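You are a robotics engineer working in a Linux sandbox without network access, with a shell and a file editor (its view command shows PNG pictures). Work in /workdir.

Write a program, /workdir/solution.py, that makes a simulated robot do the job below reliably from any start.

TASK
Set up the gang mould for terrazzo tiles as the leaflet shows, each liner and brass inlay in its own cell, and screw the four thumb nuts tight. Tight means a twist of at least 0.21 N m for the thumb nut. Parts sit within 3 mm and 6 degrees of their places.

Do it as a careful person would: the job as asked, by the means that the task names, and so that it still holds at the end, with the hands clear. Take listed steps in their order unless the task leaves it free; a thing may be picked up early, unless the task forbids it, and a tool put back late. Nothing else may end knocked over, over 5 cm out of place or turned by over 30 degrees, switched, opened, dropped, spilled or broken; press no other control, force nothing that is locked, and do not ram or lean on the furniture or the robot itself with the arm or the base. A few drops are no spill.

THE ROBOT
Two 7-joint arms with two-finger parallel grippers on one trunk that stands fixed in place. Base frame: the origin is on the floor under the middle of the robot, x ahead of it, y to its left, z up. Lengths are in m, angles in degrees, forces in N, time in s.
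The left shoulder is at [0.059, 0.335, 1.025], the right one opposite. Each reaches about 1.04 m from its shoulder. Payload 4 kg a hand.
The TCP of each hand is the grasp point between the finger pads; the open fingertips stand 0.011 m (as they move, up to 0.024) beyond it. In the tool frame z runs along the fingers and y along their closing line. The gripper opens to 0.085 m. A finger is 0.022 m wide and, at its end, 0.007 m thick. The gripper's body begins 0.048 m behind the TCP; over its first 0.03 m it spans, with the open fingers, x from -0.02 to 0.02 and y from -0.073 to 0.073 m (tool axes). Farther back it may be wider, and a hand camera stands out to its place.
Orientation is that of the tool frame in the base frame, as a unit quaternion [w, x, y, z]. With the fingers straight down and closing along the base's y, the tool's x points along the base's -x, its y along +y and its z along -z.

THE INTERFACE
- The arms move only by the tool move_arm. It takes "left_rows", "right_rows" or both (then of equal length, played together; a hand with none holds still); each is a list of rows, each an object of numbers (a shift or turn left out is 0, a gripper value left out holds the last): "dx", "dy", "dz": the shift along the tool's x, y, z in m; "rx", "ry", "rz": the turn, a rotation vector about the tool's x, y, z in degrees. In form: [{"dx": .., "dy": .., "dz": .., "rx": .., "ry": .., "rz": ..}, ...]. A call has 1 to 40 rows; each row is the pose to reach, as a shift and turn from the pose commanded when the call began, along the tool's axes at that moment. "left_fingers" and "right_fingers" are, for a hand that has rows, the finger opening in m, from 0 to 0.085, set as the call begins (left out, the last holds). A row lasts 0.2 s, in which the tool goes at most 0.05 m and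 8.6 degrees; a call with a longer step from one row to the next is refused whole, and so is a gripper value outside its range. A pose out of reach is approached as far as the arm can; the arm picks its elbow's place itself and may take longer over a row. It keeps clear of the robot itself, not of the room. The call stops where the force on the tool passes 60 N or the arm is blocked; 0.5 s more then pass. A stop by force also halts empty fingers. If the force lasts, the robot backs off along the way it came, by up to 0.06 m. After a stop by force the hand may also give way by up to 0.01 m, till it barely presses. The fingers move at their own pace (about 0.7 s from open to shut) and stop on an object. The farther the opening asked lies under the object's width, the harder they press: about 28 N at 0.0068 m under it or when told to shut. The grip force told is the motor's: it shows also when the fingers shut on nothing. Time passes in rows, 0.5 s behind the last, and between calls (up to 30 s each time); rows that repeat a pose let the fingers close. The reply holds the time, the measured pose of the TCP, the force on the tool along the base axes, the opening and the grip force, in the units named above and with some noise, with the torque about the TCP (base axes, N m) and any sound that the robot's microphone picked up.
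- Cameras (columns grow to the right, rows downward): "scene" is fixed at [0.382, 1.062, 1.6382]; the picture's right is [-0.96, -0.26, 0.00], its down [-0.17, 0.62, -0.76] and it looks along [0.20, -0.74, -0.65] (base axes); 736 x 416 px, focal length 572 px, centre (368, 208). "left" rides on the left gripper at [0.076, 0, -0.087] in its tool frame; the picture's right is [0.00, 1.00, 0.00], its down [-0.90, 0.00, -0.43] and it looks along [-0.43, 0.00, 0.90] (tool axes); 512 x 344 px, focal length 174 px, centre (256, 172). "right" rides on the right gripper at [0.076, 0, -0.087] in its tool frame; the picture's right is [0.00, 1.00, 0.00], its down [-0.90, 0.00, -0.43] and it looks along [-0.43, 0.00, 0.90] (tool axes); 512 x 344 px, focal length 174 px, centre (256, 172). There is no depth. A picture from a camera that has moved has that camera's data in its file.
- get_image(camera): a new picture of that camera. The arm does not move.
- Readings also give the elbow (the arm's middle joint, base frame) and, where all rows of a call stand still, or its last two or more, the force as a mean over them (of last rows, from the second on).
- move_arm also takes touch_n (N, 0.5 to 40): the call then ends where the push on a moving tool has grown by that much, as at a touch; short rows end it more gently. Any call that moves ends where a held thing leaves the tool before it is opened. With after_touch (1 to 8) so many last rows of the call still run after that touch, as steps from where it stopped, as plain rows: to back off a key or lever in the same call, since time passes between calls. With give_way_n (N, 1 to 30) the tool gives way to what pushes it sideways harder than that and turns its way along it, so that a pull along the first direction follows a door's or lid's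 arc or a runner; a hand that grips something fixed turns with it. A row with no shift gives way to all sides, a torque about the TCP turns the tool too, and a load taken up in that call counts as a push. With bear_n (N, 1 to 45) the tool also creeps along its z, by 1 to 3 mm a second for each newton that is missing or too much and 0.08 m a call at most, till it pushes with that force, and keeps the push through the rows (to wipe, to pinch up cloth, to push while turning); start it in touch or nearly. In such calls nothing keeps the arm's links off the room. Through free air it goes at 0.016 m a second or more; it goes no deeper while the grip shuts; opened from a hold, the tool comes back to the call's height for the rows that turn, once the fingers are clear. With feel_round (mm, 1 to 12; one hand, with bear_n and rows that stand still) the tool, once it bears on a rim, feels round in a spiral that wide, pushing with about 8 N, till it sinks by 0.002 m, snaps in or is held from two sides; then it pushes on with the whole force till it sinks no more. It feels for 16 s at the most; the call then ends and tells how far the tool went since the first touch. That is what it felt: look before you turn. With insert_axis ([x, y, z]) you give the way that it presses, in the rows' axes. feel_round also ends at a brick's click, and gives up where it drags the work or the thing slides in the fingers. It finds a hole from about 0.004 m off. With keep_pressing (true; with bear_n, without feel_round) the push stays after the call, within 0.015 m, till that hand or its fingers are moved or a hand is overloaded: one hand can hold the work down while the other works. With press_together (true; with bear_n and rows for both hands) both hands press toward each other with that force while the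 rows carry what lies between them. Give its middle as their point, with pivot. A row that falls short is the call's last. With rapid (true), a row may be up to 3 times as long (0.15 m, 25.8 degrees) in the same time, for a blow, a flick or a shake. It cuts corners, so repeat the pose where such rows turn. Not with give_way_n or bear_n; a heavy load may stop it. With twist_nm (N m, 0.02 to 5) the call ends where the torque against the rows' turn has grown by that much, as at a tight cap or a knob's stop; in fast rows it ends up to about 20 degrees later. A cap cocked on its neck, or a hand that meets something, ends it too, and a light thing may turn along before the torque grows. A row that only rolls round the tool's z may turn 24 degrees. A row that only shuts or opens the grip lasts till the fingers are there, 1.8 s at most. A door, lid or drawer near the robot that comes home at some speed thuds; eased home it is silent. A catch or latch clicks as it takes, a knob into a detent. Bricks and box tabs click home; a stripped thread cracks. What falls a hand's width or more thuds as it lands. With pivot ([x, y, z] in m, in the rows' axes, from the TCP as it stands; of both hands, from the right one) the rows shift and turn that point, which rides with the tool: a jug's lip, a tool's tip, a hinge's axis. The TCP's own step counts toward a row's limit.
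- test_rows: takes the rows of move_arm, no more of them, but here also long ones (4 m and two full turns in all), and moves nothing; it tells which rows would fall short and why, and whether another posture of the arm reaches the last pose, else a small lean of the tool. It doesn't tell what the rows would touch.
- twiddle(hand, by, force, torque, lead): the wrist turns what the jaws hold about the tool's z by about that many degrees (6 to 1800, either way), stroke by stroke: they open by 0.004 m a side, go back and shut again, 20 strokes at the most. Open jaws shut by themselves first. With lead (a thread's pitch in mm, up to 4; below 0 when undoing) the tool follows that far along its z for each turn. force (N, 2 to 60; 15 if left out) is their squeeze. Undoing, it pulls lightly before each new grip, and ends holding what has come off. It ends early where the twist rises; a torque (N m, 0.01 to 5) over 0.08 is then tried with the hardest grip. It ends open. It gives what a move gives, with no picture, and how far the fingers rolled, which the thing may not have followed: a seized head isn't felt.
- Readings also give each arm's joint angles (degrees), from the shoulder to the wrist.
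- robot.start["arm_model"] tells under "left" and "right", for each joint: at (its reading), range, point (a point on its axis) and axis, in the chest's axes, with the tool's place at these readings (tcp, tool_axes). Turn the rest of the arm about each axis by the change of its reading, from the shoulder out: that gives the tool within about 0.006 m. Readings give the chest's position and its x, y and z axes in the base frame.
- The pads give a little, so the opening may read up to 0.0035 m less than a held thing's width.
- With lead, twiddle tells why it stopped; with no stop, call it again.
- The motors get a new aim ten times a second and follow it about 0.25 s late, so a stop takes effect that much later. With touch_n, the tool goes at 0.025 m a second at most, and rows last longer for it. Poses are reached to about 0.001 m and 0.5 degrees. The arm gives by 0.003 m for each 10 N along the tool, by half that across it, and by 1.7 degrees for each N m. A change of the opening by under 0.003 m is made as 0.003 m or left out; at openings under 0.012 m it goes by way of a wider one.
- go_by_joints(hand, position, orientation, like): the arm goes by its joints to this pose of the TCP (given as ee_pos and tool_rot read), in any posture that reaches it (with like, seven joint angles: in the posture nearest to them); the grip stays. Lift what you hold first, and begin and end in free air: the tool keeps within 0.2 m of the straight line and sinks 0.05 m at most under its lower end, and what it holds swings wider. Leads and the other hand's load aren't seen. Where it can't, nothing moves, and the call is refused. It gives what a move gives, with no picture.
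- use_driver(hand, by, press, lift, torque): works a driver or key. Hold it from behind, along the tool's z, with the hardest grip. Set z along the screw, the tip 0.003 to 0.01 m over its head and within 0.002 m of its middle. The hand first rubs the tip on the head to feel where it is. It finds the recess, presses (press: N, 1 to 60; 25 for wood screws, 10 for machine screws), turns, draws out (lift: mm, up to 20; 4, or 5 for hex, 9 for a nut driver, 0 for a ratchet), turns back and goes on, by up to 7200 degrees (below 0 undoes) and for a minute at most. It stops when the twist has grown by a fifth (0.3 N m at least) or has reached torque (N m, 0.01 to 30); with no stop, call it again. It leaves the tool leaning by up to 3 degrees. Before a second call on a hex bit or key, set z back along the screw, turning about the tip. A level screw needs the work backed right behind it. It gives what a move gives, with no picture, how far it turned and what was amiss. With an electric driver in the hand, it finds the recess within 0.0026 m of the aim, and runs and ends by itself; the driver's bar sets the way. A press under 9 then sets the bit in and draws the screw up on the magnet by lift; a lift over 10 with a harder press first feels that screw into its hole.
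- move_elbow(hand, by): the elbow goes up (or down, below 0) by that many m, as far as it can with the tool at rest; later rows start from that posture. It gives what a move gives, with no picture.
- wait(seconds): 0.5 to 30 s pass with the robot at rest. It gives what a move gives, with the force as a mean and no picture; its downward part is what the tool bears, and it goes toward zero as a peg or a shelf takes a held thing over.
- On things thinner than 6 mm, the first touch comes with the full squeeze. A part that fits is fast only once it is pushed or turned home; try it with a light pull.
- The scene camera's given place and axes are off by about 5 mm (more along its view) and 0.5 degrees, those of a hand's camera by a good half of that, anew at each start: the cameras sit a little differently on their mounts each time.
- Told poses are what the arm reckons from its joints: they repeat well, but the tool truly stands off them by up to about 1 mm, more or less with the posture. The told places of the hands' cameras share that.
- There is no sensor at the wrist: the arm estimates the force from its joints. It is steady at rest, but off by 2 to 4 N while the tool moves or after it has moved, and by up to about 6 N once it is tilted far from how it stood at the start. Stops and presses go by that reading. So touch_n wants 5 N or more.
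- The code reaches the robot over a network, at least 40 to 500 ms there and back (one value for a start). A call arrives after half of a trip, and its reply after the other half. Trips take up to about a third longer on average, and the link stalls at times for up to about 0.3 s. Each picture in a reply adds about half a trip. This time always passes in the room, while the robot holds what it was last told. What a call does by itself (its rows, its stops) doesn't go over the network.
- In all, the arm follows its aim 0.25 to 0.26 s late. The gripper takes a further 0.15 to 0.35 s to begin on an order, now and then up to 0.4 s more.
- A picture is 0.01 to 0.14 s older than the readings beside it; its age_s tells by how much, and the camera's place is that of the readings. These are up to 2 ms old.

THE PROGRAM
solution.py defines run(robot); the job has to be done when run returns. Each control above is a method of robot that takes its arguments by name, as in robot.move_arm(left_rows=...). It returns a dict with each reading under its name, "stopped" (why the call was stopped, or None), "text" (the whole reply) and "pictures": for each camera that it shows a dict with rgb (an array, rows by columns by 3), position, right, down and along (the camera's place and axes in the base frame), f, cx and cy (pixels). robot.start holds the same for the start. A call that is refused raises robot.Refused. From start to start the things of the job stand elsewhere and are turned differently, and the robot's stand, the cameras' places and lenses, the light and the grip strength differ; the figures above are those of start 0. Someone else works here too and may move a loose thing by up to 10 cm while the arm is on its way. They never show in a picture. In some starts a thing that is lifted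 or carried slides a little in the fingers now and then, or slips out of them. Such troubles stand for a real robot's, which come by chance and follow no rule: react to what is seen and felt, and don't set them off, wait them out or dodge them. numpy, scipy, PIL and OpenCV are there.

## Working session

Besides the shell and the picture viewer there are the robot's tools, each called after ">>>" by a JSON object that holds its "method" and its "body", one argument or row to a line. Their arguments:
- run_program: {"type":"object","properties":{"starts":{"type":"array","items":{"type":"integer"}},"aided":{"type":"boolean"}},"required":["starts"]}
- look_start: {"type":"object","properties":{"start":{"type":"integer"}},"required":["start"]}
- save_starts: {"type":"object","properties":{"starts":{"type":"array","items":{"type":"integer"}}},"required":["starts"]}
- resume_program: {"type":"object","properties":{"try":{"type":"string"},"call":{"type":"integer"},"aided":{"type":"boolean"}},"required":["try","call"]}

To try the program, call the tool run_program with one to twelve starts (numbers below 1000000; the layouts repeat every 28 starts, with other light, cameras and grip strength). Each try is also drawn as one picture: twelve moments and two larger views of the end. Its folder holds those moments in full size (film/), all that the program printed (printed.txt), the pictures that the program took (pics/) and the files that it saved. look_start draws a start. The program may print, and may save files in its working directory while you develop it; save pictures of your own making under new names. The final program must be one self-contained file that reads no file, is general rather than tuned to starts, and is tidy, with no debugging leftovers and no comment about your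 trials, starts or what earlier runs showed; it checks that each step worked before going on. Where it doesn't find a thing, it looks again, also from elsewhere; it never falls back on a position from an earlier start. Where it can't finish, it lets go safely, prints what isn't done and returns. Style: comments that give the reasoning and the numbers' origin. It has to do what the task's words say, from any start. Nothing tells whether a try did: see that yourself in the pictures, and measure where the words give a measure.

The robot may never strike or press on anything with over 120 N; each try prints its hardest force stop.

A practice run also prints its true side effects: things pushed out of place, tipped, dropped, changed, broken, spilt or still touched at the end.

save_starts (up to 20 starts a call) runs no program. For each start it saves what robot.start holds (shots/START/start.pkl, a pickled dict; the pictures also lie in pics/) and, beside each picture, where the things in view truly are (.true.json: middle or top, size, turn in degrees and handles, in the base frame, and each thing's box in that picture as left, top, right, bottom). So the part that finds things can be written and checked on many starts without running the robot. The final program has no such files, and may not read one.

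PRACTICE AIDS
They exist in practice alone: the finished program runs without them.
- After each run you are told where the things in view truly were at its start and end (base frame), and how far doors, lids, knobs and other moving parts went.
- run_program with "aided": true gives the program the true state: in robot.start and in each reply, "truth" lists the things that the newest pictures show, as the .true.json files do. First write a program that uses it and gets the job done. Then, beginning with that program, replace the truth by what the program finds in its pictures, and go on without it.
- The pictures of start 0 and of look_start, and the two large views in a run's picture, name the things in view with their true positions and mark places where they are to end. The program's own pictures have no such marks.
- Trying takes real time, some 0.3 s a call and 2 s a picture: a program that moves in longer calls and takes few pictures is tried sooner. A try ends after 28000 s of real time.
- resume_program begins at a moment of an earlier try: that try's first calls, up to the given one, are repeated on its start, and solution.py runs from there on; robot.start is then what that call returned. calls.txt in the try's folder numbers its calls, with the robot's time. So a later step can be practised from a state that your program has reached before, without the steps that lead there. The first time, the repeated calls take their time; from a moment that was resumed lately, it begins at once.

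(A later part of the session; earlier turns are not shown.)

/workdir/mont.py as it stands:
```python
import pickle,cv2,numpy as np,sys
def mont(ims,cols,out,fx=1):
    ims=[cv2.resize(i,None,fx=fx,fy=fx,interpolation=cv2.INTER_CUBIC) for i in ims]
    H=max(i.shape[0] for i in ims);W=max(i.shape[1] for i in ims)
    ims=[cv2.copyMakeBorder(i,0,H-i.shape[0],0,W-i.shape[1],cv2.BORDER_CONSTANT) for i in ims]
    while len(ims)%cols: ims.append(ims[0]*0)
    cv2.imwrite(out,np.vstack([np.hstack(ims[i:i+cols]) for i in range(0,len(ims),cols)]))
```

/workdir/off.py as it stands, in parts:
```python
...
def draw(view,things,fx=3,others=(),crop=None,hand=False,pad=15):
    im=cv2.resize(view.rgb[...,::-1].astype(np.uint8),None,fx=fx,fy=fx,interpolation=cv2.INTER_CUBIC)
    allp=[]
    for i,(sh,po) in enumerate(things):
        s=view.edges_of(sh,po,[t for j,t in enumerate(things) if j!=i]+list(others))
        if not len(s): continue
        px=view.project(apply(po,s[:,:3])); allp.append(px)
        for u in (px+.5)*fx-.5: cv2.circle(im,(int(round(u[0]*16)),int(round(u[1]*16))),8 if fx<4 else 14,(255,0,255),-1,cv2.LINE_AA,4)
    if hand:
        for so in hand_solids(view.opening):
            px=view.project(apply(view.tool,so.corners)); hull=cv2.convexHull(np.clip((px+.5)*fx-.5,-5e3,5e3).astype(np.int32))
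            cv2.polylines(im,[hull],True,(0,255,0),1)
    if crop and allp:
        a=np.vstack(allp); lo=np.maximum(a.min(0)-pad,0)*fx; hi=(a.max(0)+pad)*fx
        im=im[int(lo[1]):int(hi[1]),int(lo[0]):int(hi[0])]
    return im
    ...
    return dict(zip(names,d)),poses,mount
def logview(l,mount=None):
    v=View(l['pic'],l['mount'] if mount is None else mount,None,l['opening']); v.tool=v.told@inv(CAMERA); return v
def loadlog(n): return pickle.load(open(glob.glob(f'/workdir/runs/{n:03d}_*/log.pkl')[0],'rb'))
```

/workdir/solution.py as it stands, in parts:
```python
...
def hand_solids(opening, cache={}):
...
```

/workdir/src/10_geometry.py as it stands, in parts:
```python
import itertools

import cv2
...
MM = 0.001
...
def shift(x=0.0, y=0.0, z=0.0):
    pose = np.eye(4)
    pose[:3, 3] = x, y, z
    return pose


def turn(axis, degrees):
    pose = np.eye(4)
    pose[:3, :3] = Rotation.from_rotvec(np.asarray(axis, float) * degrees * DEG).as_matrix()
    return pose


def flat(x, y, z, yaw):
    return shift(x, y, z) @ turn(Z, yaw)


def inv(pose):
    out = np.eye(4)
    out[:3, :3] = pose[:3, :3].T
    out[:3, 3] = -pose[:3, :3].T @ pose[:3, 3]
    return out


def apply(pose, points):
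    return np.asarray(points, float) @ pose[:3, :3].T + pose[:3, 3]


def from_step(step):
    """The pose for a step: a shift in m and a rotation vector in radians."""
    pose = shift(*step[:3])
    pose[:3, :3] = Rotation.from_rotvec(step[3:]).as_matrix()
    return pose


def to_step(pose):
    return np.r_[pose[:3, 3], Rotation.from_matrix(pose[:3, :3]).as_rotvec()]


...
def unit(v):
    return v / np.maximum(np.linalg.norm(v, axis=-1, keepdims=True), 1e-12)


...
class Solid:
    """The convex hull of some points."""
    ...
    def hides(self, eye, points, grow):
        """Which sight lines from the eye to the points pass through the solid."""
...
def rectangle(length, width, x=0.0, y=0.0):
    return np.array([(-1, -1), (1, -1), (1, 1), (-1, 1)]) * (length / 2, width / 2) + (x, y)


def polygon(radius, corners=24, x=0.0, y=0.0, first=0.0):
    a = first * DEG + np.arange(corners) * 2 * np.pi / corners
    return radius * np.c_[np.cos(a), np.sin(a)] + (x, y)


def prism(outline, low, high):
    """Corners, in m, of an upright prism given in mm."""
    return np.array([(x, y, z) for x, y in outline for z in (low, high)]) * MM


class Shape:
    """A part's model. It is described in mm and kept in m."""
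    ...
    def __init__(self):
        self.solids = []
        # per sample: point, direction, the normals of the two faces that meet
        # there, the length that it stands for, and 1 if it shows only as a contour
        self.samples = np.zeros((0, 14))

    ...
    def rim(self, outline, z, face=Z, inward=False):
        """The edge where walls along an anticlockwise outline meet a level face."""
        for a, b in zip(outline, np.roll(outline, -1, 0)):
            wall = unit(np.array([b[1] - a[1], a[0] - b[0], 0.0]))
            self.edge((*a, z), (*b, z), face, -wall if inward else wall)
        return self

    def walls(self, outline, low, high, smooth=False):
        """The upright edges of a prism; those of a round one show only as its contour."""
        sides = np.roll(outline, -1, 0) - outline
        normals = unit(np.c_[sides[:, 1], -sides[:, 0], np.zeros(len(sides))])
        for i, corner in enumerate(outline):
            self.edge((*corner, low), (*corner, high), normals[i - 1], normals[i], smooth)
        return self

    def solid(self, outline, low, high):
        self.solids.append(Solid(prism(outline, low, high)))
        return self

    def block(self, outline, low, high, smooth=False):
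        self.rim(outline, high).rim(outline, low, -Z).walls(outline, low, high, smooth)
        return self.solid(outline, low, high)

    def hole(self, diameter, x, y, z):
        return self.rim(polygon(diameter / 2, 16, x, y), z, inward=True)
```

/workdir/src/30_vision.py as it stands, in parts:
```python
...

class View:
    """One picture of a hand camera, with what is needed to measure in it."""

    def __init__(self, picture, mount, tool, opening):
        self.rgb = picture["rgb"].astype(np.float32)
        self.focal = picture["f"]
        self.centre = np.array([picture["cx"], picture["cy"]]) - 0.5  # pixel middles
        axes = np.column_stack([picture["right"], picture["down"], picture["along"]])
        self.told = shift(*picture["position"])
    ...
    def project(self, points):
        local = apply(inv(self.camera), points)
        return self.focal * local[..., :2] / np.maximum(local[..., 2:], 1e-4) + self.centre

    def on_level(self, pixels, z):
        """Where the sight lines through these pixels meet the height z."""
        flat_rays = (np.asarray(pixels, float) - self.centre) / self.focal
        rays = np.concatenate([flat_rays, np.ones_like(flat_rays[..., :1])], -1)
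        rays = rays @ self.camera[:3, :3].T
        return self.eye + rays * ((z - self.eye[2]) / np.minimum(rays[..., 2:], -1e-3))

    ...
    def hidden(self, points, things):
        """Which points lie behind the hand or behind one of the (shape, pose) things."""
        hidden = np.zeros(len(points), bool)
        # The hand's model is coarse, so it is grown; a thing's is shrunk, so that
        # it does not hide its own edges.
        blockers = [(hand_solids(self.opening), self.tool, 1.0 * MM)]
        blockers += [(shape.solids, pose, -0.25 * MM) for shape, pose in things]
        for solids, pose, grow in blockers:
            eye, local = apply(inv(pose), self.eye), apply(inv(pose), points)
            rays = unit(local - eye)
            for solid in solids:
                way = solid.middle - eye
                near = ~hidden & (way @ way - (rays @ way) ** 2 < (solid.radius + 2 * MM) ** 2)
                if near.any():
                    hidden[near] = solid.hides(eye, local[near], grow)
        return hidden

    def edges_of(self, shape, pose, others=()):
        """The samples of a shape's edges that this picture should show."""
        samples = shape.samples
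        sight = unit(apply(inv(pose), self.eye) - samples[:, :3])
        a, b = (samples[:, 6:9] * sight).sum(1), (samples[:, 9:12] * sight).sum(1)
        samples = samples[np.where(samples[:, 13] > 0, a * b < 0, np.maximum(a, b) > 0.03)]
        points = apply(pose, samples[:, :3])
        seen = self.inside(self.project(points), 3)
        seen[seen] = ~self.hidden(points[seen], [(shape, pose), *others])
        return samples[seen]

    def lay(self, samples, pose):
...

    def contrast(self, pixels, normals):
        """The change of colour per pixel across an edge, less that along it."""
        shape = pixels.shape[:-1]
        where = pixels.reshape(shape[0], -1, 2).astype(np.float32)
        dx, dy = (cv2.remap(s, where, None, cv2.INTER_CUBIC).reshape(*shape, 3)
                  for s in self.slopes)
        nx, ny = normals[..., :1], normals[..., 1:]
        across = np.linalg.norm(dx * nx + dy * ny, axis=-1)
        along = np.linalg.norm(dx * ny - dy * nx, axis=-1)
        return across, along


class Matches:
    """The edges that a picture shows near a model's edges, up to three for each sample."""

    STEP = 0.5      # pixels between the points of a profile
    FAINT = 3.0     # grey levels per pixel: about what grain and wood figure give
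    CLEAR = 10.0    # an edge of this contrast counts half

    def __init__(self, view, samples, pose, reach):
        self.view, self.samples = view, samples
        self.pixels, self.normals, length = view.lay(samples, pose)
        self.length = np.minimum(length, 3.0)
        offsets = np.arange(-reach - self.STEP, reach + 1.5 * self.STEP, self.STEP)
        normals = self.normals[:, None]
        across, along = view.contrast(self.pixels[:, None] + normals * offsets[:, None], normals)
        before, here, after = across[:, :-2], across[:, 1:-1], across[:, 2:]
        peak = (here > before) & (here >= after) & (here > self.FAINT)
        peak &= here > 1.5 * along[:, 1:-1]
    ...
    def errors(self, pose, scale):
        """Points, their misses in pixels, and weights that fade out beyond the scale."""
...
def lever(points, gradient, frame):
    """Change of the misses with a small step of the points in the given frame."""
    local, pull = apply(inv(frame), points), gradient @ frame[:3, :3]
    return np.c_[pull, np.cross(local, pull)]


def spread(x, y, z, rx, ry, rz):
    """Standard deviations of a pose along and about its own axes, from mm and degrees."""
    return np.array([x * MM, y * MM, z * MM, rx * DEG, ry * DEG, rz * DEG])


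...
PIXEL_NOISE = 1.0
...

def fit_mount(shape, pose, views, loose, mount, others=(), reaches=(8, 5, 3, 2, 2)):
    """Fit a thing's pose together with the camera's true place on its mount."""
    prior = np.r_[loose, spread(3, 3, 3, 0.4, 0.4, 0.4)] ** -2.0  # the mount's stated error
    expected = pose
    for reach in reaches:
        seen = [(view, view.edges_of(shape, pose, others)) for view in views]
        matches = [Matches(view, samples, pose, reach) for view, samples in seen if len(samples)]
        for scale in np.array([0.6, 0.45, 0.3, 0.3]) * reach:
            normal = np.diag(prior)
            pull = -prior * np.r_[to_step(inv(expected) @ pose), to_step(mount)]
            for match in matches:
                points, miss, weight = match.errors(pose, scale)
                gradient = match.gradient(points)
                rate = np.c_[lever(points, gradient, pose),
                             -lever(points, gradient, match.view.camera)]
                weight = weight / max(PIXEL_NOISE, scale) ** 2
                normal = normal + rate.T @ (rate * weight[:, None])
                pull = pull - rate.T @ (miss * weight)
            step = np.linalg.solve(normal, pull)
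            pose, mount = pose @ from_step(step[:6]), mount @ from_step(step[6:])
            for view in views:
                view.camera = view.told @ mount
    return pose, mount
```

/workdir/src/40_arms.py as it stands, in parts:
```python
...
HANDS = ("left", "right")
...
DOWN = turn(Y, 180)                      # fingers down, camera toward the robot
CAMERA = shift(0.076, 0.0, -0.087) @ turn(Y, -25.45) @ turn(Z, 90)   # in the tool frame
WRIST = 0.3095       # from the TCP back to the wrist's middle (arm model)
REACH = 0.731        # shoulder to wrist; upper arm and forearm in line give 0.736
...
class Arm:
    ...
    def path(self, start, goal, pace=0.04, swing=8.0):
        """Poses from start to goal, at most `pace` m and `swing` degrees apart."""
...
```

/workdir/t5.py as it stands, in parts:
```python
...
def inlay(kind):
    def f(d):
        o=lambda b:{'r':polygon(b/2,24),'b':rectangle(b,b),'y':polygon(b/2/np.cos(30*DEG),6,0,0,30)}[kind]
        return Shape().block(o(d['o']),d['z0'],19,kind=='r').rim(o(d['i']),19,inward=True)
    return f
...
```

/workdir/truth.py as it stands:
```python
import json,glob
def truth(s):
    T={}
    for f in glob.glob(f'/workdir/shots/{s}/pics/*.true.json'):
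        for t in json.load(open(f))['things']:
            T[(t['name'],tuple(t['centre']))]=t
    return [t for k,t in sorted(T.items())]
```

View /workdir/v/a.png

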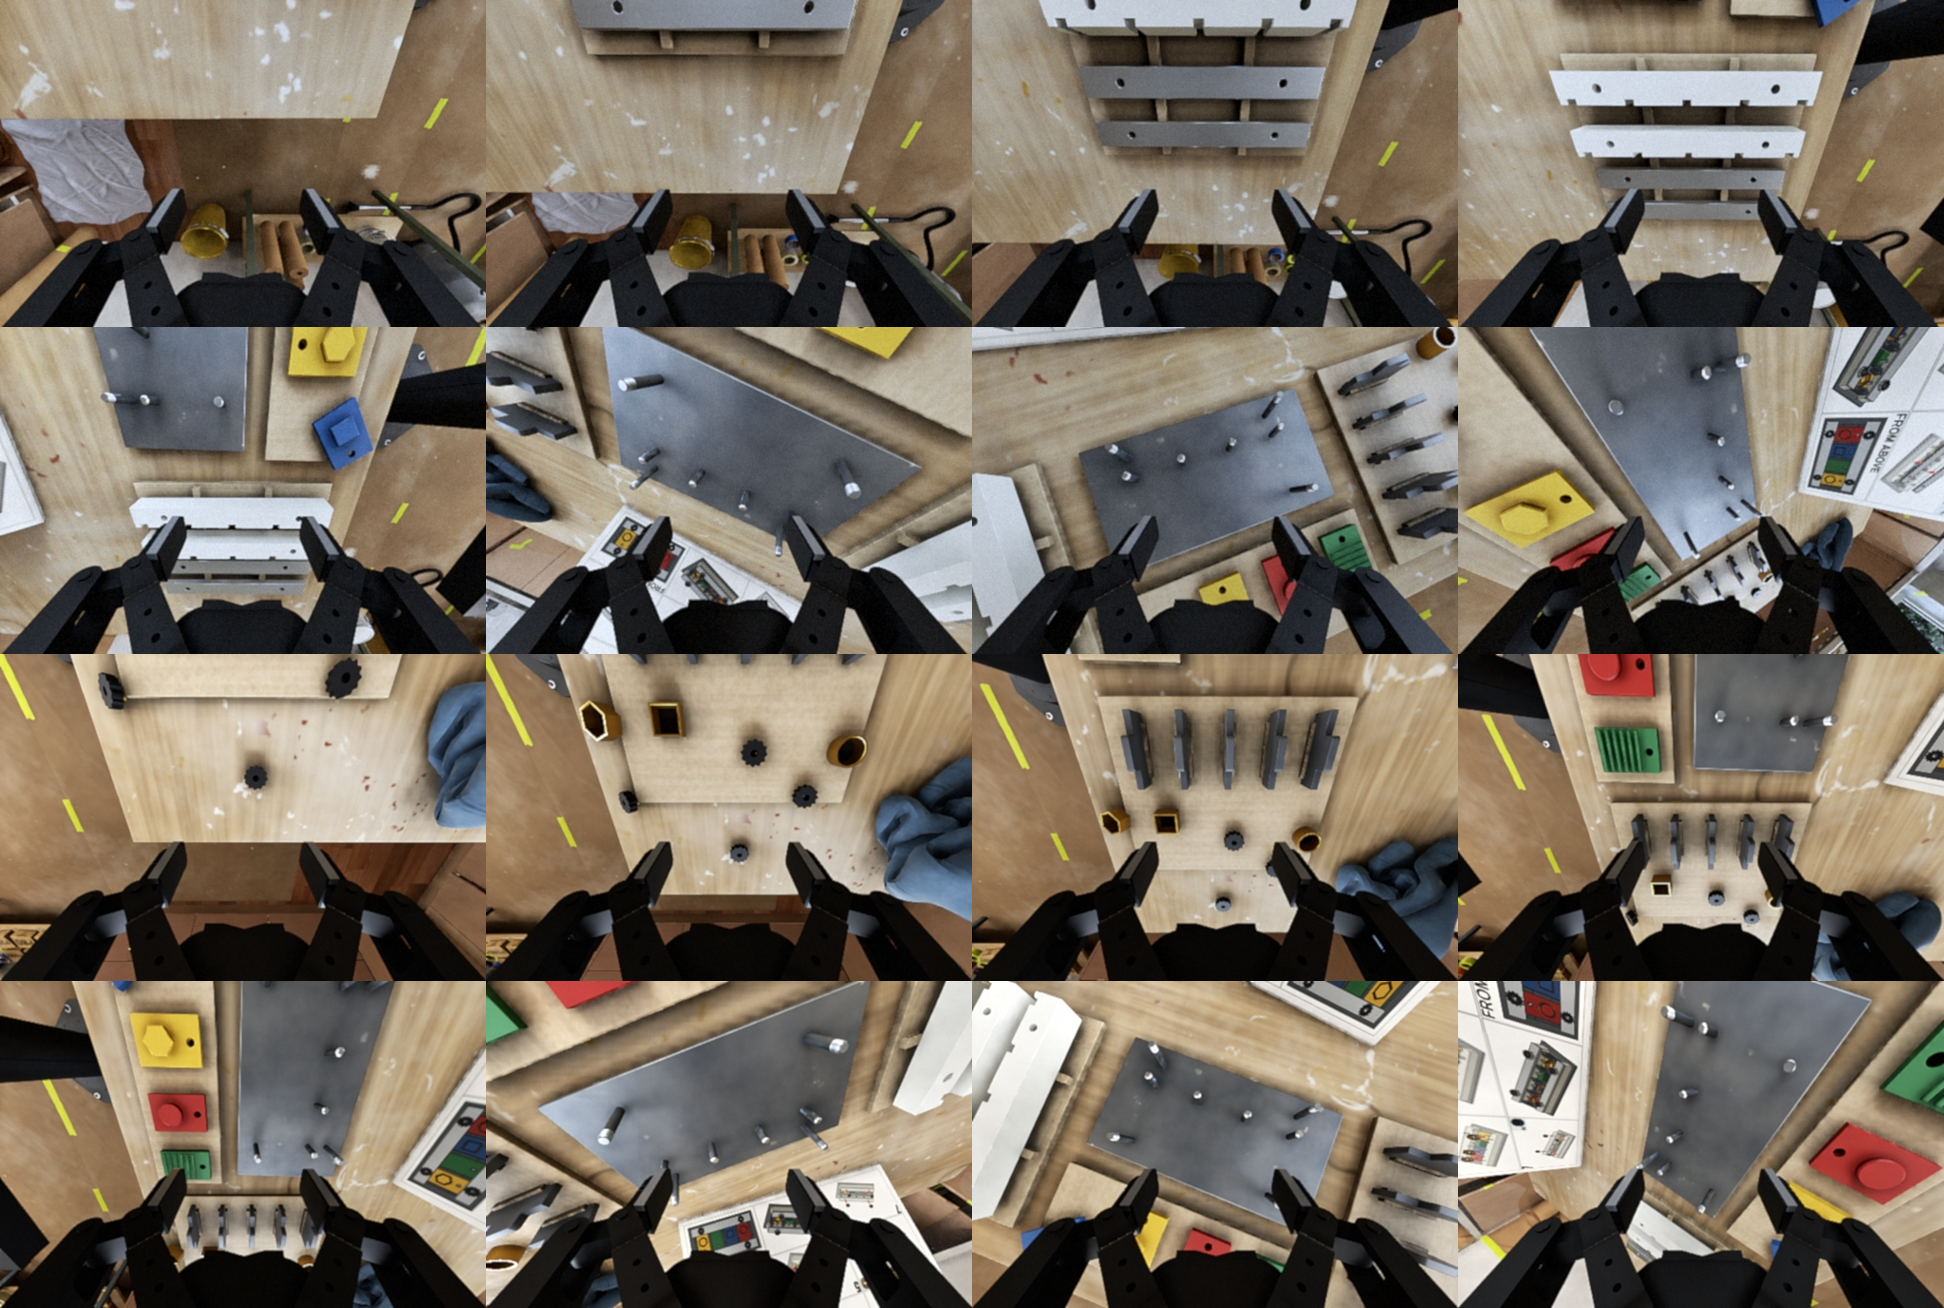

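```bash
cd /workdir; cat > src/20_models.py <<'EOF'


# ---------------------------------------------------------------------------
# The hand
# ---------------------------------------------------------------------------

PAD = (22, 37.5)   # mm: width and length of a finger's pad


def tip_ahead(opening):
    """How far the fingertips stand beyond the TCP: they swing on 57.5 mm links."""
    sideways = 0.037 - (0.0854 - opening) / 2
    return 0.011 + np.sqrt(0.0575 ** 2 - sideways ** 2) - 0.044


@functools.cache
def hand_at(opening):
    """The gripper and its camera in the tool frame, at an opening in whole mm."""
    tip, half = tip_ahead(opening * MM) / MM, opening / 2
    hand = Shape().lump(prism(rectangle(40, 76), -80, -52) / MM)
    hand.lump(prism(polygon(39, 12), -300, -82) / MM)
    for s in (-1, 1):
        hand.lump(prism(rectangle(22, 7, 0, s * (half + 3.5)), tip - PAD[1], tip) / MM)
        back = [(x, y, tip - z) for x in (-11, 11) for y, z in ((3, 13), (7.5, 13))]
        back += [(x, y, tip - z) for x in (-14, 14) for y, z in ((3, 38), (21, 34), (32, 50), (3, 52))]
        link = [(x, y, tip - z) for x in (-19.5, 19.5) for y, z in ((1, 44), (32, 48))]
        link += [(x, y - half, z) for x in (-19.5, 19.5)
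                 for y, z in ((7, -78), (max(68, half + 32), -85))]
        for corners in (back, link):
            hand.lump([(x, s * (half + y), z) for x, y, z in corners])
    hand.in_view = list(hand.solids)
    return hand.lump(prism(rectangle(72, 46, 70, 0), -130, -76) / MM)


def hand_shape(opening):
    return hand_at(int(round(opening / MM)))


# ---------------------------------------------------------------------------
# The parts. Sizes (mm) are measured in close pictures; every part's frame lies
# in the middle of its foot, with z up.
# ---------------------------------------------------------------------------

PLATE, SIDE, STRAP, LINER, BOSS, INLAY, NUT = 11, 28, 8, 9, 15, 19, 14   # heights
STUD_TOP, PIN_TOP = 55, 36.6
STUDS = [(x, y) for y in (-50.2, 50.2) for x in (-87.2, 87.2)]
PITCH = 58.1            # from cell to cell
PIN_Y, BOSS_Y = 24.2, -6
BAR = (256, 30)         # outline of the sides and the straps
CELLS = {"red": -1.5, "blue": -0.5, "green": 0.5, "yellow": 1.5}   # leaflet, pins away
FORMS = {"red": "round", "blue": "square", "yellow": "hexagon"}


def form(name, width, y=0.0):
    """The outline of a boss or an inlay, by its width across the flats."""
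    corners, first = {"round": (24, 0), "square": (4, 45), "hexagon": (6, 30)}[name]
    return polygon(width / 2 / np.cos(np.pi / corners), corners, 0, y, first)


def base_shape():
    shape = Shape().block(rectangle(279, 149), 0, PLATE)
    for x, y in STUDS:
        shape.block(polygon(3.7, 12, x, y), PLATE, STUD_TOP, smooth=True)
    for cell in CELLS.values():
        shape.block(polygon(4, 12, cell * PITCH, PIN_Y), PLATE, PIN_TOP, smooth=True)
    return shape


def side_shape():
    """The slots face +y."""
    corners = rectangle(*BAR)
    slots = [(slot * PITCH + x, y) for slot in (2, 1, 0, -1, -2)
             for x, y in ((4.3, 15), (4.3, 9.2), (-4.3, 9.2), (-4.3, 15))]
    outline = np.r_[corners[:3], slots, corners[3:]]
    shape = Shape().rim(outline, SIDE).rim(outline, 0, -Z).walls(outline, 0, SIDE)
    shape.solid(rectangle(BAR[0], 24.2, 0, -2.9), 0, SIDE)
    for low, high in ((-128, -120.5), (-111.9, -62.4), (-53.8, -4.3)):
        for s in (-1, 1):
            shape.solid(rectangle(high - low, BAR[1], s * (low + high) / 2), 0, SIDE)
    return shape.hole(8.6, -87.2, 0, SIDE).hole(8.6, 87.2, 0, SIDE)


def strap_shape():
    shape = Shape().block(rectangle(*BAR), 0, STRAP)
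    return shape.hole(8.6, -87.2, 0, STRAP).hole(8.6, 87.2, 0, STRAP)


def liner_shape(colour):
    shape = Shape().block(rectangle(48.3, 68.3), 0, LINER).hole(8.6, 0, PIN_Y, LINER)
    if colour in FORMS:
        width = {"red": 29.3, "blue": 25.7, "yellow": 27.6}[colour]
        return shape.block(form(FORMS[colour], width, BOSS_Y), LINER, BOSS, colour == "red")
    for rib in range(6):
        shape.block(rectangle(44, 3.6, 0, rib * 8.1 - 29.4), LINER, 12)
    return shape


def inlay_shape(name):
    outer, inner = {"round": (33.5, 29.4), "square": (30.5, 26.6), "hexagon": (32.3, 28.1)}[name]
    shape = Shape().block(form(name, outer), 0, INLAY, name == "round")
    return shape.rim(form(name, inner), INLAY, inward=True)


def divider_shape():
    return Shape().block(rectangle(79, 7.8), 0, 27.5).block(rectangle(33, 7.8), 27.5, 41)


def nut_shape():
    return Shape().block(polygon(14.5, 24), 0, NUT, smooth=True).hole(8.6, 0, 0, NUT)
EOF
python3 - <<'EOF'
import re
p='/workdir/src/10_geometry.py'; s=open(p).read()
s=s.replace("import itertools\n","import functools\nimport itertools\n")
s=s.replace('''    def block(self, outline''','''    def lump(self, corners):
        """A convex solid of which only the room that it takes matters."""
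        corners = np.asarray(corners, float)
        self.solids.append(Solid(corners * MM))
        return self

    def block(self, outline''')
open(p,'w').write(s)
p='/workdir/src/30_vision.py'; s=open(p).read()
s=s.replace("hand_solids(self.opening)","hand_shape(self.opening).in_view")
open(p,'w').write(s)
p='/workdir/off.py'; s=open(p).read()
s=s.replace("hand_solids(view.opening)","hand_shape(view.opening).in_view")
s+='''
SURV={int(f.split('start')[1].split('/')[0]):f for f in sorted(glob.glob('/workdir/runs/00[89]_*/log.pkl'))}
def surv(s): return pickle.load(open(SURV[s],'rb'))
'''
open(p,'w').write(s)
EOF
cat > t6.py <<'EOF'
from off import *
from truth import truth
import collections
import matplotlib
EOF
python3 t6.py; python3 - <<'EOF'
import sys; sys.path.insert(0,'/workdir')
from off import *
from truth import truth
import collections
for s in sorted(SURV):
    L=[l for l in surv(s) if l['tag']=='survey']; out=[]
    for h in HANDS:
        row=[]
        for l in L:
            if l['cam']!=h: continue
            v=logview(l); g=np.stack(np.meshgrid(np.arange(0,512,4),np.arange(0,195,4)),-1).reshape(-1,2)
            P=v.on_level(g,0.74); m=(P[:,0]>0.52)&(P[:,0]<0.9)&(abs(P[:,1])<0.6)
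            c=v.rgb[g[m,1],g[m,0]]+4; lg=np.log(c); u=lg[:,0]-lg[:,2]; w=lg[:,1]-(lg[:,0]+lg[:,2])/2
            k=(u>0.15)&(u<0.8)&(abs(w)<0.15)&(c[:,1]>90)
            row.append(f'{np.median(u[k]):.2f}/{np.median(w[k]):.2f}/{np.percentile(c[k,1],70):.0f}')
        out.append(' '.join(row))
    print(s,' | '.join(out))
EOF
```

```text
0 0.41/0.03/176 0.41/0.03/153 0.40/0.03/153 0.41/0.03/154 0.37/0.03/174 | 0.32/0.03/177 0.30/0.04/178 0.31/0.04/183 0.40/0.04/163 0.39/0.04/167
1 0.37/0.05/169 0.39/0.05/169 0.38/0.05/147 0.39/0.05/159 0.40/0.05/164 | 0.27/0.03/158 0.28/0.04/162 0.32/0.04/166 0.37/0.05/150 0.38/0.04/137
2 0.38/0.06/160 0.41/0.06/167 0.43/0.07/138 0.45/0.07/157 0.43/0.07/170 | 0.31/0.05/178 0.35/0.06/165 0.40/0.06/161 0.44/0.07/150 0.45/0.07/143
3 0.19/0.03/172 0.22/0.03/159 0.24/0.03/146 0.24/0.04/158 0.22/0.04/175 | 0.23/0.03/204 0.25/0.04/188 0.33/0.04/169 0.32/0.04/176 0.33/0.04/176
7 0.43/0.05/141 0.40/0.05/152 0.41/0.05/154 0.41/0.05/158 0.45/0.06/162 | 0.38/0.05/157 0.34/0.05/157 0.36/0.06/158 0.39/0.06/152 0.45/0.07/132
8 0.34/0.04/169 0.37/0.04/166 0.38/0.04/163 0.39/0.05/158 0.39/0.05/154 | 0.33/0.03/177 0.34/0.03/176 0.34/0.03/170 0.34/0.03/181 0.34/0.03/178
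11 0.39/0.04/151 0.42/0.04/144 0.47/0.05/130 0.39/0.04/157 0.36/0.04/164 | 0.22/0.06/169 0.22/0.06/161 0.21/0.06/152 0.24/0.06/155 0.23/0.06/172
13 0.34/0.03/144 0.35/0.03/137 0.34/0.03/147 0.37/0.04/146 0.37/0.04/149 | 0.27/0.01/167 0.27/0.02/163 0.30/0.02/157 0.36/0.02/152 0.37/0.02/138
14 0.33/0.06/155 0.34/0.06/137 0.36/0.07/128 0.34/0.07/146 0.32/0.06/161 | 0.32/0.03/164 0.33/0.04/160 0.34/0.04/148 0.40/0.05/157 0.41/0.05/139
19 0.42/0.07/170 0.45/0.07/169 0.44/0.07/175 0.47/0.08/172 0.46/0.08/193 | 0.36/0.05/199 0.41/0.06/183 0.49/0.06/162 0.47/0.06/169 0.49/0.07/165
22 0.34/0.04/148 0.35/0.04/148 0.33/0.04/147 0.32/0.04/153 0.32/0.04/152 | 0.29/0.04/144 0.25/0.04/155 0.25/0.04/158 0.33/0.04/146 0.32/0.04/142
24 0.35/0.04/151 0.36/0.04/160 0.34/0.04/147 0.35/0.04/149 0.34/0.04/150 | 0.38/0.04/150 0.27/0.03/184 0.22/0.03/205 0.23/0.03/185 0.31/0.04/172Traceback (most recent call last):
  File "/workdir/t6.py", line 4, in <module>
    import matplotlib
ModuleNotFoundError: No module named 'matplotlib'
```

```bash
cd /workdir; cat > t6.py <<'EOF'
from off import *
from truth import truth
import collections
SH={'gang mould base':base_shape(),'slotted side':side_shape(),'clamp strap':strap_shape(),'divider':divider_shape(),'thumb nut':nut_shape()}
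for c in CELLS: SH[c+' liner']=liner_shape(c)
for f in FORMS.values(): SH[f+' inlay']=inlay_shape(f)
def feats(rgb):
    lg=np.log(rgb+8); return np.stack([lg[...,0]-lg[...,2],lg[...,1]-(lg[...,0]+lg[...,2])/2,lg.mean(-1)],-1)
D=collections.defaultdict(list)
for s in sorted(SURV):
    L=[l for l in surv(s) if l['tag']=='survey']
    for h in HANDS:
        V=[logview(l) for l in L if l['cam']==h]; W=[]
        g=np.stack(np.meshgrid(np.arange(0,512,4),np.arange(0,195,4)),-1).reshape(-1,2)
        for v in V:
            v.f=feats(cv2.GaussianBlur(v.rgb,(0,0),0.8))
            P=v.on_level(g,0.74); m=(P[:,0]>0.52)&(P[:,0]<0.9)&(abs(P[:,1])<0.6)
            f=v.f[g[m,1],g[m,0]]; W.append(f[(f[:,0]>0.12)&(f[:,0]<0.8)&(abs(f[:,1])<0.15)&(f[:,2]>4.5)])
        W=np.vstack(W); w=np.median(W,0); D['wood'].append(W[::20]-w)
        for v in V:
            for t in truth(s):
                if t['tilt']>3: continue
                sh=SH[t['name']]; po=flat(*t['centre'][:2],t['foot_top_z'][0],t['yaw'])
                m=np.zeros((344,512),np.uint8)
                for so in sh.solids: cv2.fillConvexPoly(m,cv2.convexHull(np.clip(v.project(apply(po,so.corners)),-3e3,3e3).round().astype(np.int32)),1)
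                m=cv2.erode(m,np.ones((7,7)));m[190:]=0
                if m.sum()>20: f=v.f[m>0]-w; D[t['name']].append(f[np.random.randint(len(f),size=200)])
for k,d in D.items():
    d=np.vstack(d); print(f'{k:16s}',*[np.round(np.percentile(d[:,i],[2,10,50,90,98]),2) for i in range(3)])
EOF
python3 t6.py
```

```text
wood             [-0.21 -0.1   0.    0.14  0.2 ] [-0.03 -0.02 -0.    0.02  0.03] [-0.49 -0.33  0.    0.16  0.24]
clamp strap      [-0.37 -0.35 -0.28 -0.18  0.12] [-0.05 -0.05 -0.04 -0.03  0.  ] [-1.07 -0.43 -0.22  0.01  0.1 ]
slotted side     [-0.39 -0.38 -0.33 -0.16 -0.02] [-0.05 -0.04 -0.04 -0.01  0.01] [-0.66 -0.11  0.42  0.5   0.57]
blue liner       [-1.66 -1.43 -1.28 -1.13 -0.73] [-0.12 -0.07 -0.05 -0.02  0.02] [-1.69 -1.11 -0.54 -0.35 -0.27]
gang mould base  [-0.54 -0.47 -0.36 -0.28  0.03] [-0.06 -0.06 -0.04 -0.03 -0.01] [-0.99 -0.73 -0.5  -0.17  0.05]
divider          [-0.45 -0.42 -0.32 -0.19 -0.04] [-0.07 -0.06 -0.05 -0.03 -0.01] [-1.5  -1.31 -0.85 -0.47 -0.31]
hexagon inlay    [-0.25 -0.11  0.6   1.36  1.49] [-0.19 -0.12  0.06  0.28  0.32] [-2.78 -2.63 -1.72 -0.78 -0.27]
round inlay      [-0.26 -0.11  0.74  1.26  1.43] [-0.21 -0.12  0.09  0.26  0.32] [-2.8  -2.68 -1.8  -0.8  -0.2 ]
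green liner      [-0.67 -0.55 -0.46 -0.38 -0.02] [0.2  0.4  0.48 0.69 0.86] [-2.03 -1.66 -0.87 -0.56 -0.46]
red liner        [0.33 0.76 0.89 1.1  1.45] [-0.72 -0.62 -0.56 -0.5  -0.11] [-1.92 -1.31 -0.77 -0.59 -0.51]
square inlay     [-0.24 -0.14  0.49  1.    1.23] [-0.19 -0.11  0.02  0.2   0.29] [-2.82 -2.72 -2.15 -0.69 -0.32]
```

```bash
cd /workdir; python3 - <<'EOF'
p='/workdir/src/30_vision.py'; s=open(p).read()
a=s.index('class View:'); b=s.index('    def edges_of')
s=s[:a]+'''# Colours are told apart relative to the bench's wood, which takes out the light and
# the camera's cast. Each is a box in (red over blue, green over both, brightness),
# all as logarithms; brass is the wall's colour or the dark inside of an inlay.
COLOURS = {
    "white": [((-0.6, -0.2, 0.05), (-0.14, 0.15, 9))],
    "grey": [((-0.7, -0.2, -1.7), (-0.14, 0.15, 0.25))],
    "black": [((-0.8, -0.3, -9), (0.1, 0.2, -0.9))],
    "blue": [((-9, -0.3, -9), (-0.85, 0.2, 9))],
    "green": [((-9, 0.2, -9), (0.15, 9, 9))],
    "red": [((0.25, -9, -9), (9, -0.3, 9))],
    "yellow": [((0.5, 0.12, -0.6), (9, 9, 9))],
    "brass": [((0.42, -0.2, -9), (9, 9, -0.3)), ((-9, -9, -9), (9, 9, -1.9))],
}


class View:
    """One picture of a hand camera, with what is needed to measure in it."""

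    def __init__(self, picture, lens, opening):
        self.rgb = np.ascontiguousarray(picture["rgb"], np.uint8)
        self.focal = picture["f"]
        self.centre = np.array([picture["cx"], picture["cy"]]) - 0.5  # pixel middles
        axes = np.column_stack([picture["right"], picture["down"], picture["along"]])
        self.told = shift(*picture["position"])
        self.told[:3, :3] = Rotation.from_matrix(axes).as_matrix()
        self.tool = self.told @ inv(CAMERA)   # finer than the rounded quaternion
        self.lens, self.opening, self.painted = lens, opening, None
        smooth = cv2.GaussianBlur(self.rgb.astype(np.float32), (0, 0), 0.6)
        self.slopes = np.concatenate([cv2.Sobel(smooth, cv2.CV_32F, i, 1 - i, scale=1 / 8)
                                      for i in (1, 0)], 2).astype(np.float16)
        # The hand's model is coarse, so its picture is grown by three pixels.
        hand = self.outline(hand_shape(opening).in_view, self.tool)
        self.free = cv2.dilate(hand, np.ones((7, 7))) == 0

    @property
    def camera(self):
        return self.told @ self.lens.mount

    @property
    def eye(self):
        return self.camera[:3, 3]

    def project(self, points):
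        local = apply(inv(self.camera), points)
        return self.focal * local[..., :2] / np.maximum(local[..., 2:], 1e-3) + self.centre

    def on_level(self, pixels, z):
        """Where the sight lines through these pixels meet the height z."""
        flat_rays = (np.asarray(pixels, float) - self.centre) / self.focal
        rays = np.concatenate([flat_rays, np.ones_like(flat_rays[..., :1])], -1)
        rays = rays @ self.camera[:3, :3].T
        return self.eye + rays * ((z - self.eye[2]) / np.minimum(rays[..., 2:], -1e-3))

    def pick(self, image, pixels):
        """The image's values at the nearest pixels; zero at and beyond its border."""
        column, row = np.moveaxis(pixels.round().astype(int), -1, 0)
        inside = (column > 2) & (row > 2) & (column < image.shape[1] - 3) & (row < image.shape[0] - 3)
        return image[row * inside, column * inside] * inside

    def outline(self, solids, pose):
        """A mask of the pixels that these solids cover."""
        mask = np.zeros(self.rgb.shape[:2], np.uint8)
        for solid in solids:
            corners = np.clip(self.project(apply(pose, solid.corners)), -5000, 5000)
            cv2.fillConvexPoly(mask, cv2.convexHull(corners.round().astype(np.int32)), 1)
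        return mask

    def tones(self):
        red, green, blue = cv2.split(np.log(cv2.GaussianBlur(self.rgb, (0, 0), 0.7) + np.float32(8)))
        return cv2.merge([red - blue, green - (red + blue) / 2, (red + green + blue) / 3])

    def mask(self, colour):
        if self.painted is None:
            tones = self.tones() - self.lens.wood
            self.painted = {name: sum(cv2.inRange(tones, *box) // 255 for box in boxes) > 0
                            for name, boxes in COLOURS.items()}
        return self.painted[colour]

    def hidden(self, points, things):
        """Which points lie off the picture, behind the hand or behind (shape, pose) things."""
        hidden, camera = ~self.pick(self.free, self.project(points)), self.eye
        for shape, pose in things:
            back = inv(pose)
            eye, local = apply(back, camera), apply(back, points)
            rays, ways = unit(local - eye), shape.middles - eye
            near = (ways ** 2).sum(1) - (rays @ ways.T) ** 2 < shape.radii ** 2
            for i in np.flatnonzero(near.any(0)):
                some = near[:, i] & ~hidden
                # Shrunk a little, so that a solid does not hide its own edges.
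                hidden[some] = shape.solids[i].hides(eye, local[some], -0.25 * MM)
        return hidden

'''+s[b:]
s=s.replace('''        points = apply(pose, samples[:, :3])
        seen = self.inside(self.project(points), 3)
        seen[seen] = ~self.hidden(points[seen], [(shape, pose), *others])
        return samples[seen]
''','''        return samples[~self.hidden(apply(pose, samples[:, :3]), [(shape, pose), *others])]
''')
a=s.index('    def contrast'); b=s.index('class Matches')
s=s[:a]+'''    def contrast(self, pixels, normals):
        """The change of colour per pixel across an edge, and that along it."""
        low = np.clip(pixels.min((0, 1)).astype(int) - 2, 0, np.array(self.free.shape[::-1]) - 4)
        high = np.maximum(pixels.max((0, 1)).astype(int) + 4, low + 4)
        slopes = self.slopes[low[1]:high[1], low[0]:high[0]].astype(np.float32)
        where = (pixels - low).astype(np.float32)
        dx, dy = (cv2.remap(slopes[..., i:i + 3], where, None, cv2.INTER_CUBIC) for i in (0, 3))
        nx, ny = normals[..., :1], normals[..., 1:]
        across = np.linalg.norm(dx * nx + dy * ny, axis=-1)
        along = np.linalg.norm(dx * ny - dy * nx, axis=-1)
        return across, along


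class Lens:
    """What is learnt about one camera: its true pose, seen from its told one, and its cast."""

    def __init__(self):
        self.mount, self.wood = np.eye(4), None

    def learn_wood(self, views):
        """Bare wood is the commonest warm, fairly bright tone in pictures of the bench."""
        tones = np.concatenate([view.tones()[:170:3, 130:380:3].reshape(-1, 3) for view in views])
        warm = (tones[:, 0] > 0.12) & (tones[:, 0] < 0.8) & (np.abs(tones[:, 1]) < 0.15)
        bright = tones[:, 2] > np.percentile(tones[warm, 2], 15)
        self.wood = np.median(tones[warm & bright], 0)


'''+s[b:]
a=s.index('def fit_mount')
s=s[:a]+'''def fit_mount(shape, pose, views, loose, reaches=(6, 4, 3, 2, 2)):
    """Fit a thing's pose together with the true place of the camera that took the views."""
    prior = np.r_[loose, spread(3, 3, 3, 0.4, 0.4, 0.4)] ** -2.0  # the mount's stated error
    expected, lens = pose, views[0].lens
    for reach in reaches:
        seen = [(view, view.edges_of(shape, pose)) for view in views]
        matches = [Matches(view, samples, pose, reach) for view, samples in seen if len(samples)]
        for scale in np.array([0.6, 0.45, 0.3, 0.3]) * reach:
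            normal = np.diag(prior)
            pull = -prior * np.r_[to_step(inv(expected) @ pose), to_step(lens.mount)]
            for match in matches:
                points, miss, weight = match.errors(pose, scale)
                gradient = match.gradient(points)
                rate = np.c_[lever(points, gradient, pose),
                             -lever(points, gradient, match.view.camera)]
                weight = weight / max(PIXEL_NOISE, scale) ** 2
                normal = normal + rate.T @ (rate * weight[:, None])
                pull = pull - rate.T @ (miss * weight)
            step = np.linalg.solve(normal, pull)
            pose, lens.mount = pose @ from_step(step[:6]), lens.mount @ from_step(step[6:])
    return pose
'''
open(p,'w').write(s)

p='/workdir/src/10_geometry.py'; s=open(p).read()
s=s.replace('''        self.solids = []
''','''        self.solids, self.middles, self.radii = [], np.zeros((0, 3)), np.zeros(0)
''')
s=s.replace('''        self.solids.append(Solid(prism(outline, low, high)))
        return self

    def lump(self, corners):
        """A convex solid of which only the room that it takes matters."""
        corners = np.asarray(corners, float)
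        self.solids.append(Solid(corners * MM))
        return self
''','''        return self.lump(prism(outline, low, high))

    def lump(self, corners):
        """A convex solid of which only the room that it takes matters."""
        solid = Solid(np.asarray(corners, float) * MM)
        self.solids.append(solid)
        self.middles, self.radii = np.r_[self.middles, [solid.middle]], np.r_[self.radii, solid.radius]
        return self
''')
s=s.replace('''    """Corners, in m, of an upright prism given in mm."""
    return np.array([(x, y, z) for x, y in outline for z in (low, high)]) * MM''','''    return [(x, y, z) for x, y in outline for z in (low, high)]''')
open(p,'w').write(s)
p='/workdir/src/20_models.py'; s=open(p).read()
s=s.replace(') / MM)\n',')\n'.join(['',''])) if False else s
for x in ("-80, -52) / MM)","-300, -82) / MM)","tip) / MM)","-130, -76) / MM)"):
    s=s.replace(x,x.replace(" / MM",""))
s=s.replace('''PAD = (22, 37.5)''','''CAMERA = shift(0.076, 0.0, -0.087) @ turn(Y, -25.45) @ turn(Z, 90)   # in the tool frame
PAD = (22, 37.5)''')
s=s.replace('''    hand.lump(prism(polygon(39, 12), -300, -82))
''','').replace('''    return hand.lump(prism(rectangle(72''','''    hand.lump(prism(polygon(39, 12), -300, -82))
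    return hand.lump(prism(rectangle(72''')
open(p,'w').write(s)
p='/workdir/src/40_arms.py'; s=open(p).read()
s=s.replace('''CAMERA = shift(0.076, 0.0, -0.087) @ turn(Y, -25.45) @ turn(Z, 90)   # in the tool frame
''','')
open(p,'w').write(s)
p='/workdir/off.py'; s=open(p).read()
a=s.index('def logview'); b=s.index('def loadlog')
s=s[:a]+'''def logview(l,lens=None):
    if lens is None: lens=Lens(); lens.mount=l['mount']; lens.wood=l.get('wood')
    v=View(l['pic'],lens,l['opening']); v.tag=l['tag']; v.cam=l['cam']; return v
'''+s[b:]
s+='''
def survviews(s):
    le={h:Lens() for h in HANDS}; V=[logview(l,le[l['cam']]) for l in surv(s)]
    for h in HANDS: le[h].learn_wood([v for v in V if v.cam==h and v.tag=='survey'])
    return V
'''
open(p,'w').write(s)
EOF
cat > t7.py <<'EOF'
from off import *
pal={'white':(255,255,255),'grey':(140,140,140),'black':(90,0,90),'blue':(255,0,0),'green':(0,200,0),'red':(0,0,255),'yellow':(0,255,255),'brass':(0,120,220)}
ims=[]
for s in (3,11,19,24):
    V=survviews(s)
    for i in (2 if s!=24 else 1,4,9,11):
        v=V[i]; im=np.zeros((344,512,3),np.uint8); im[:]=(30,50,30)
        for c in pal: im[v.mask(c)]=pal[c]
        im[~v.free]//=3
        ims.append(im)
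mont(ims,4,'v/a.png',fx=0.9)
EOF
python3 t7.py
```

```text
(no output)
```

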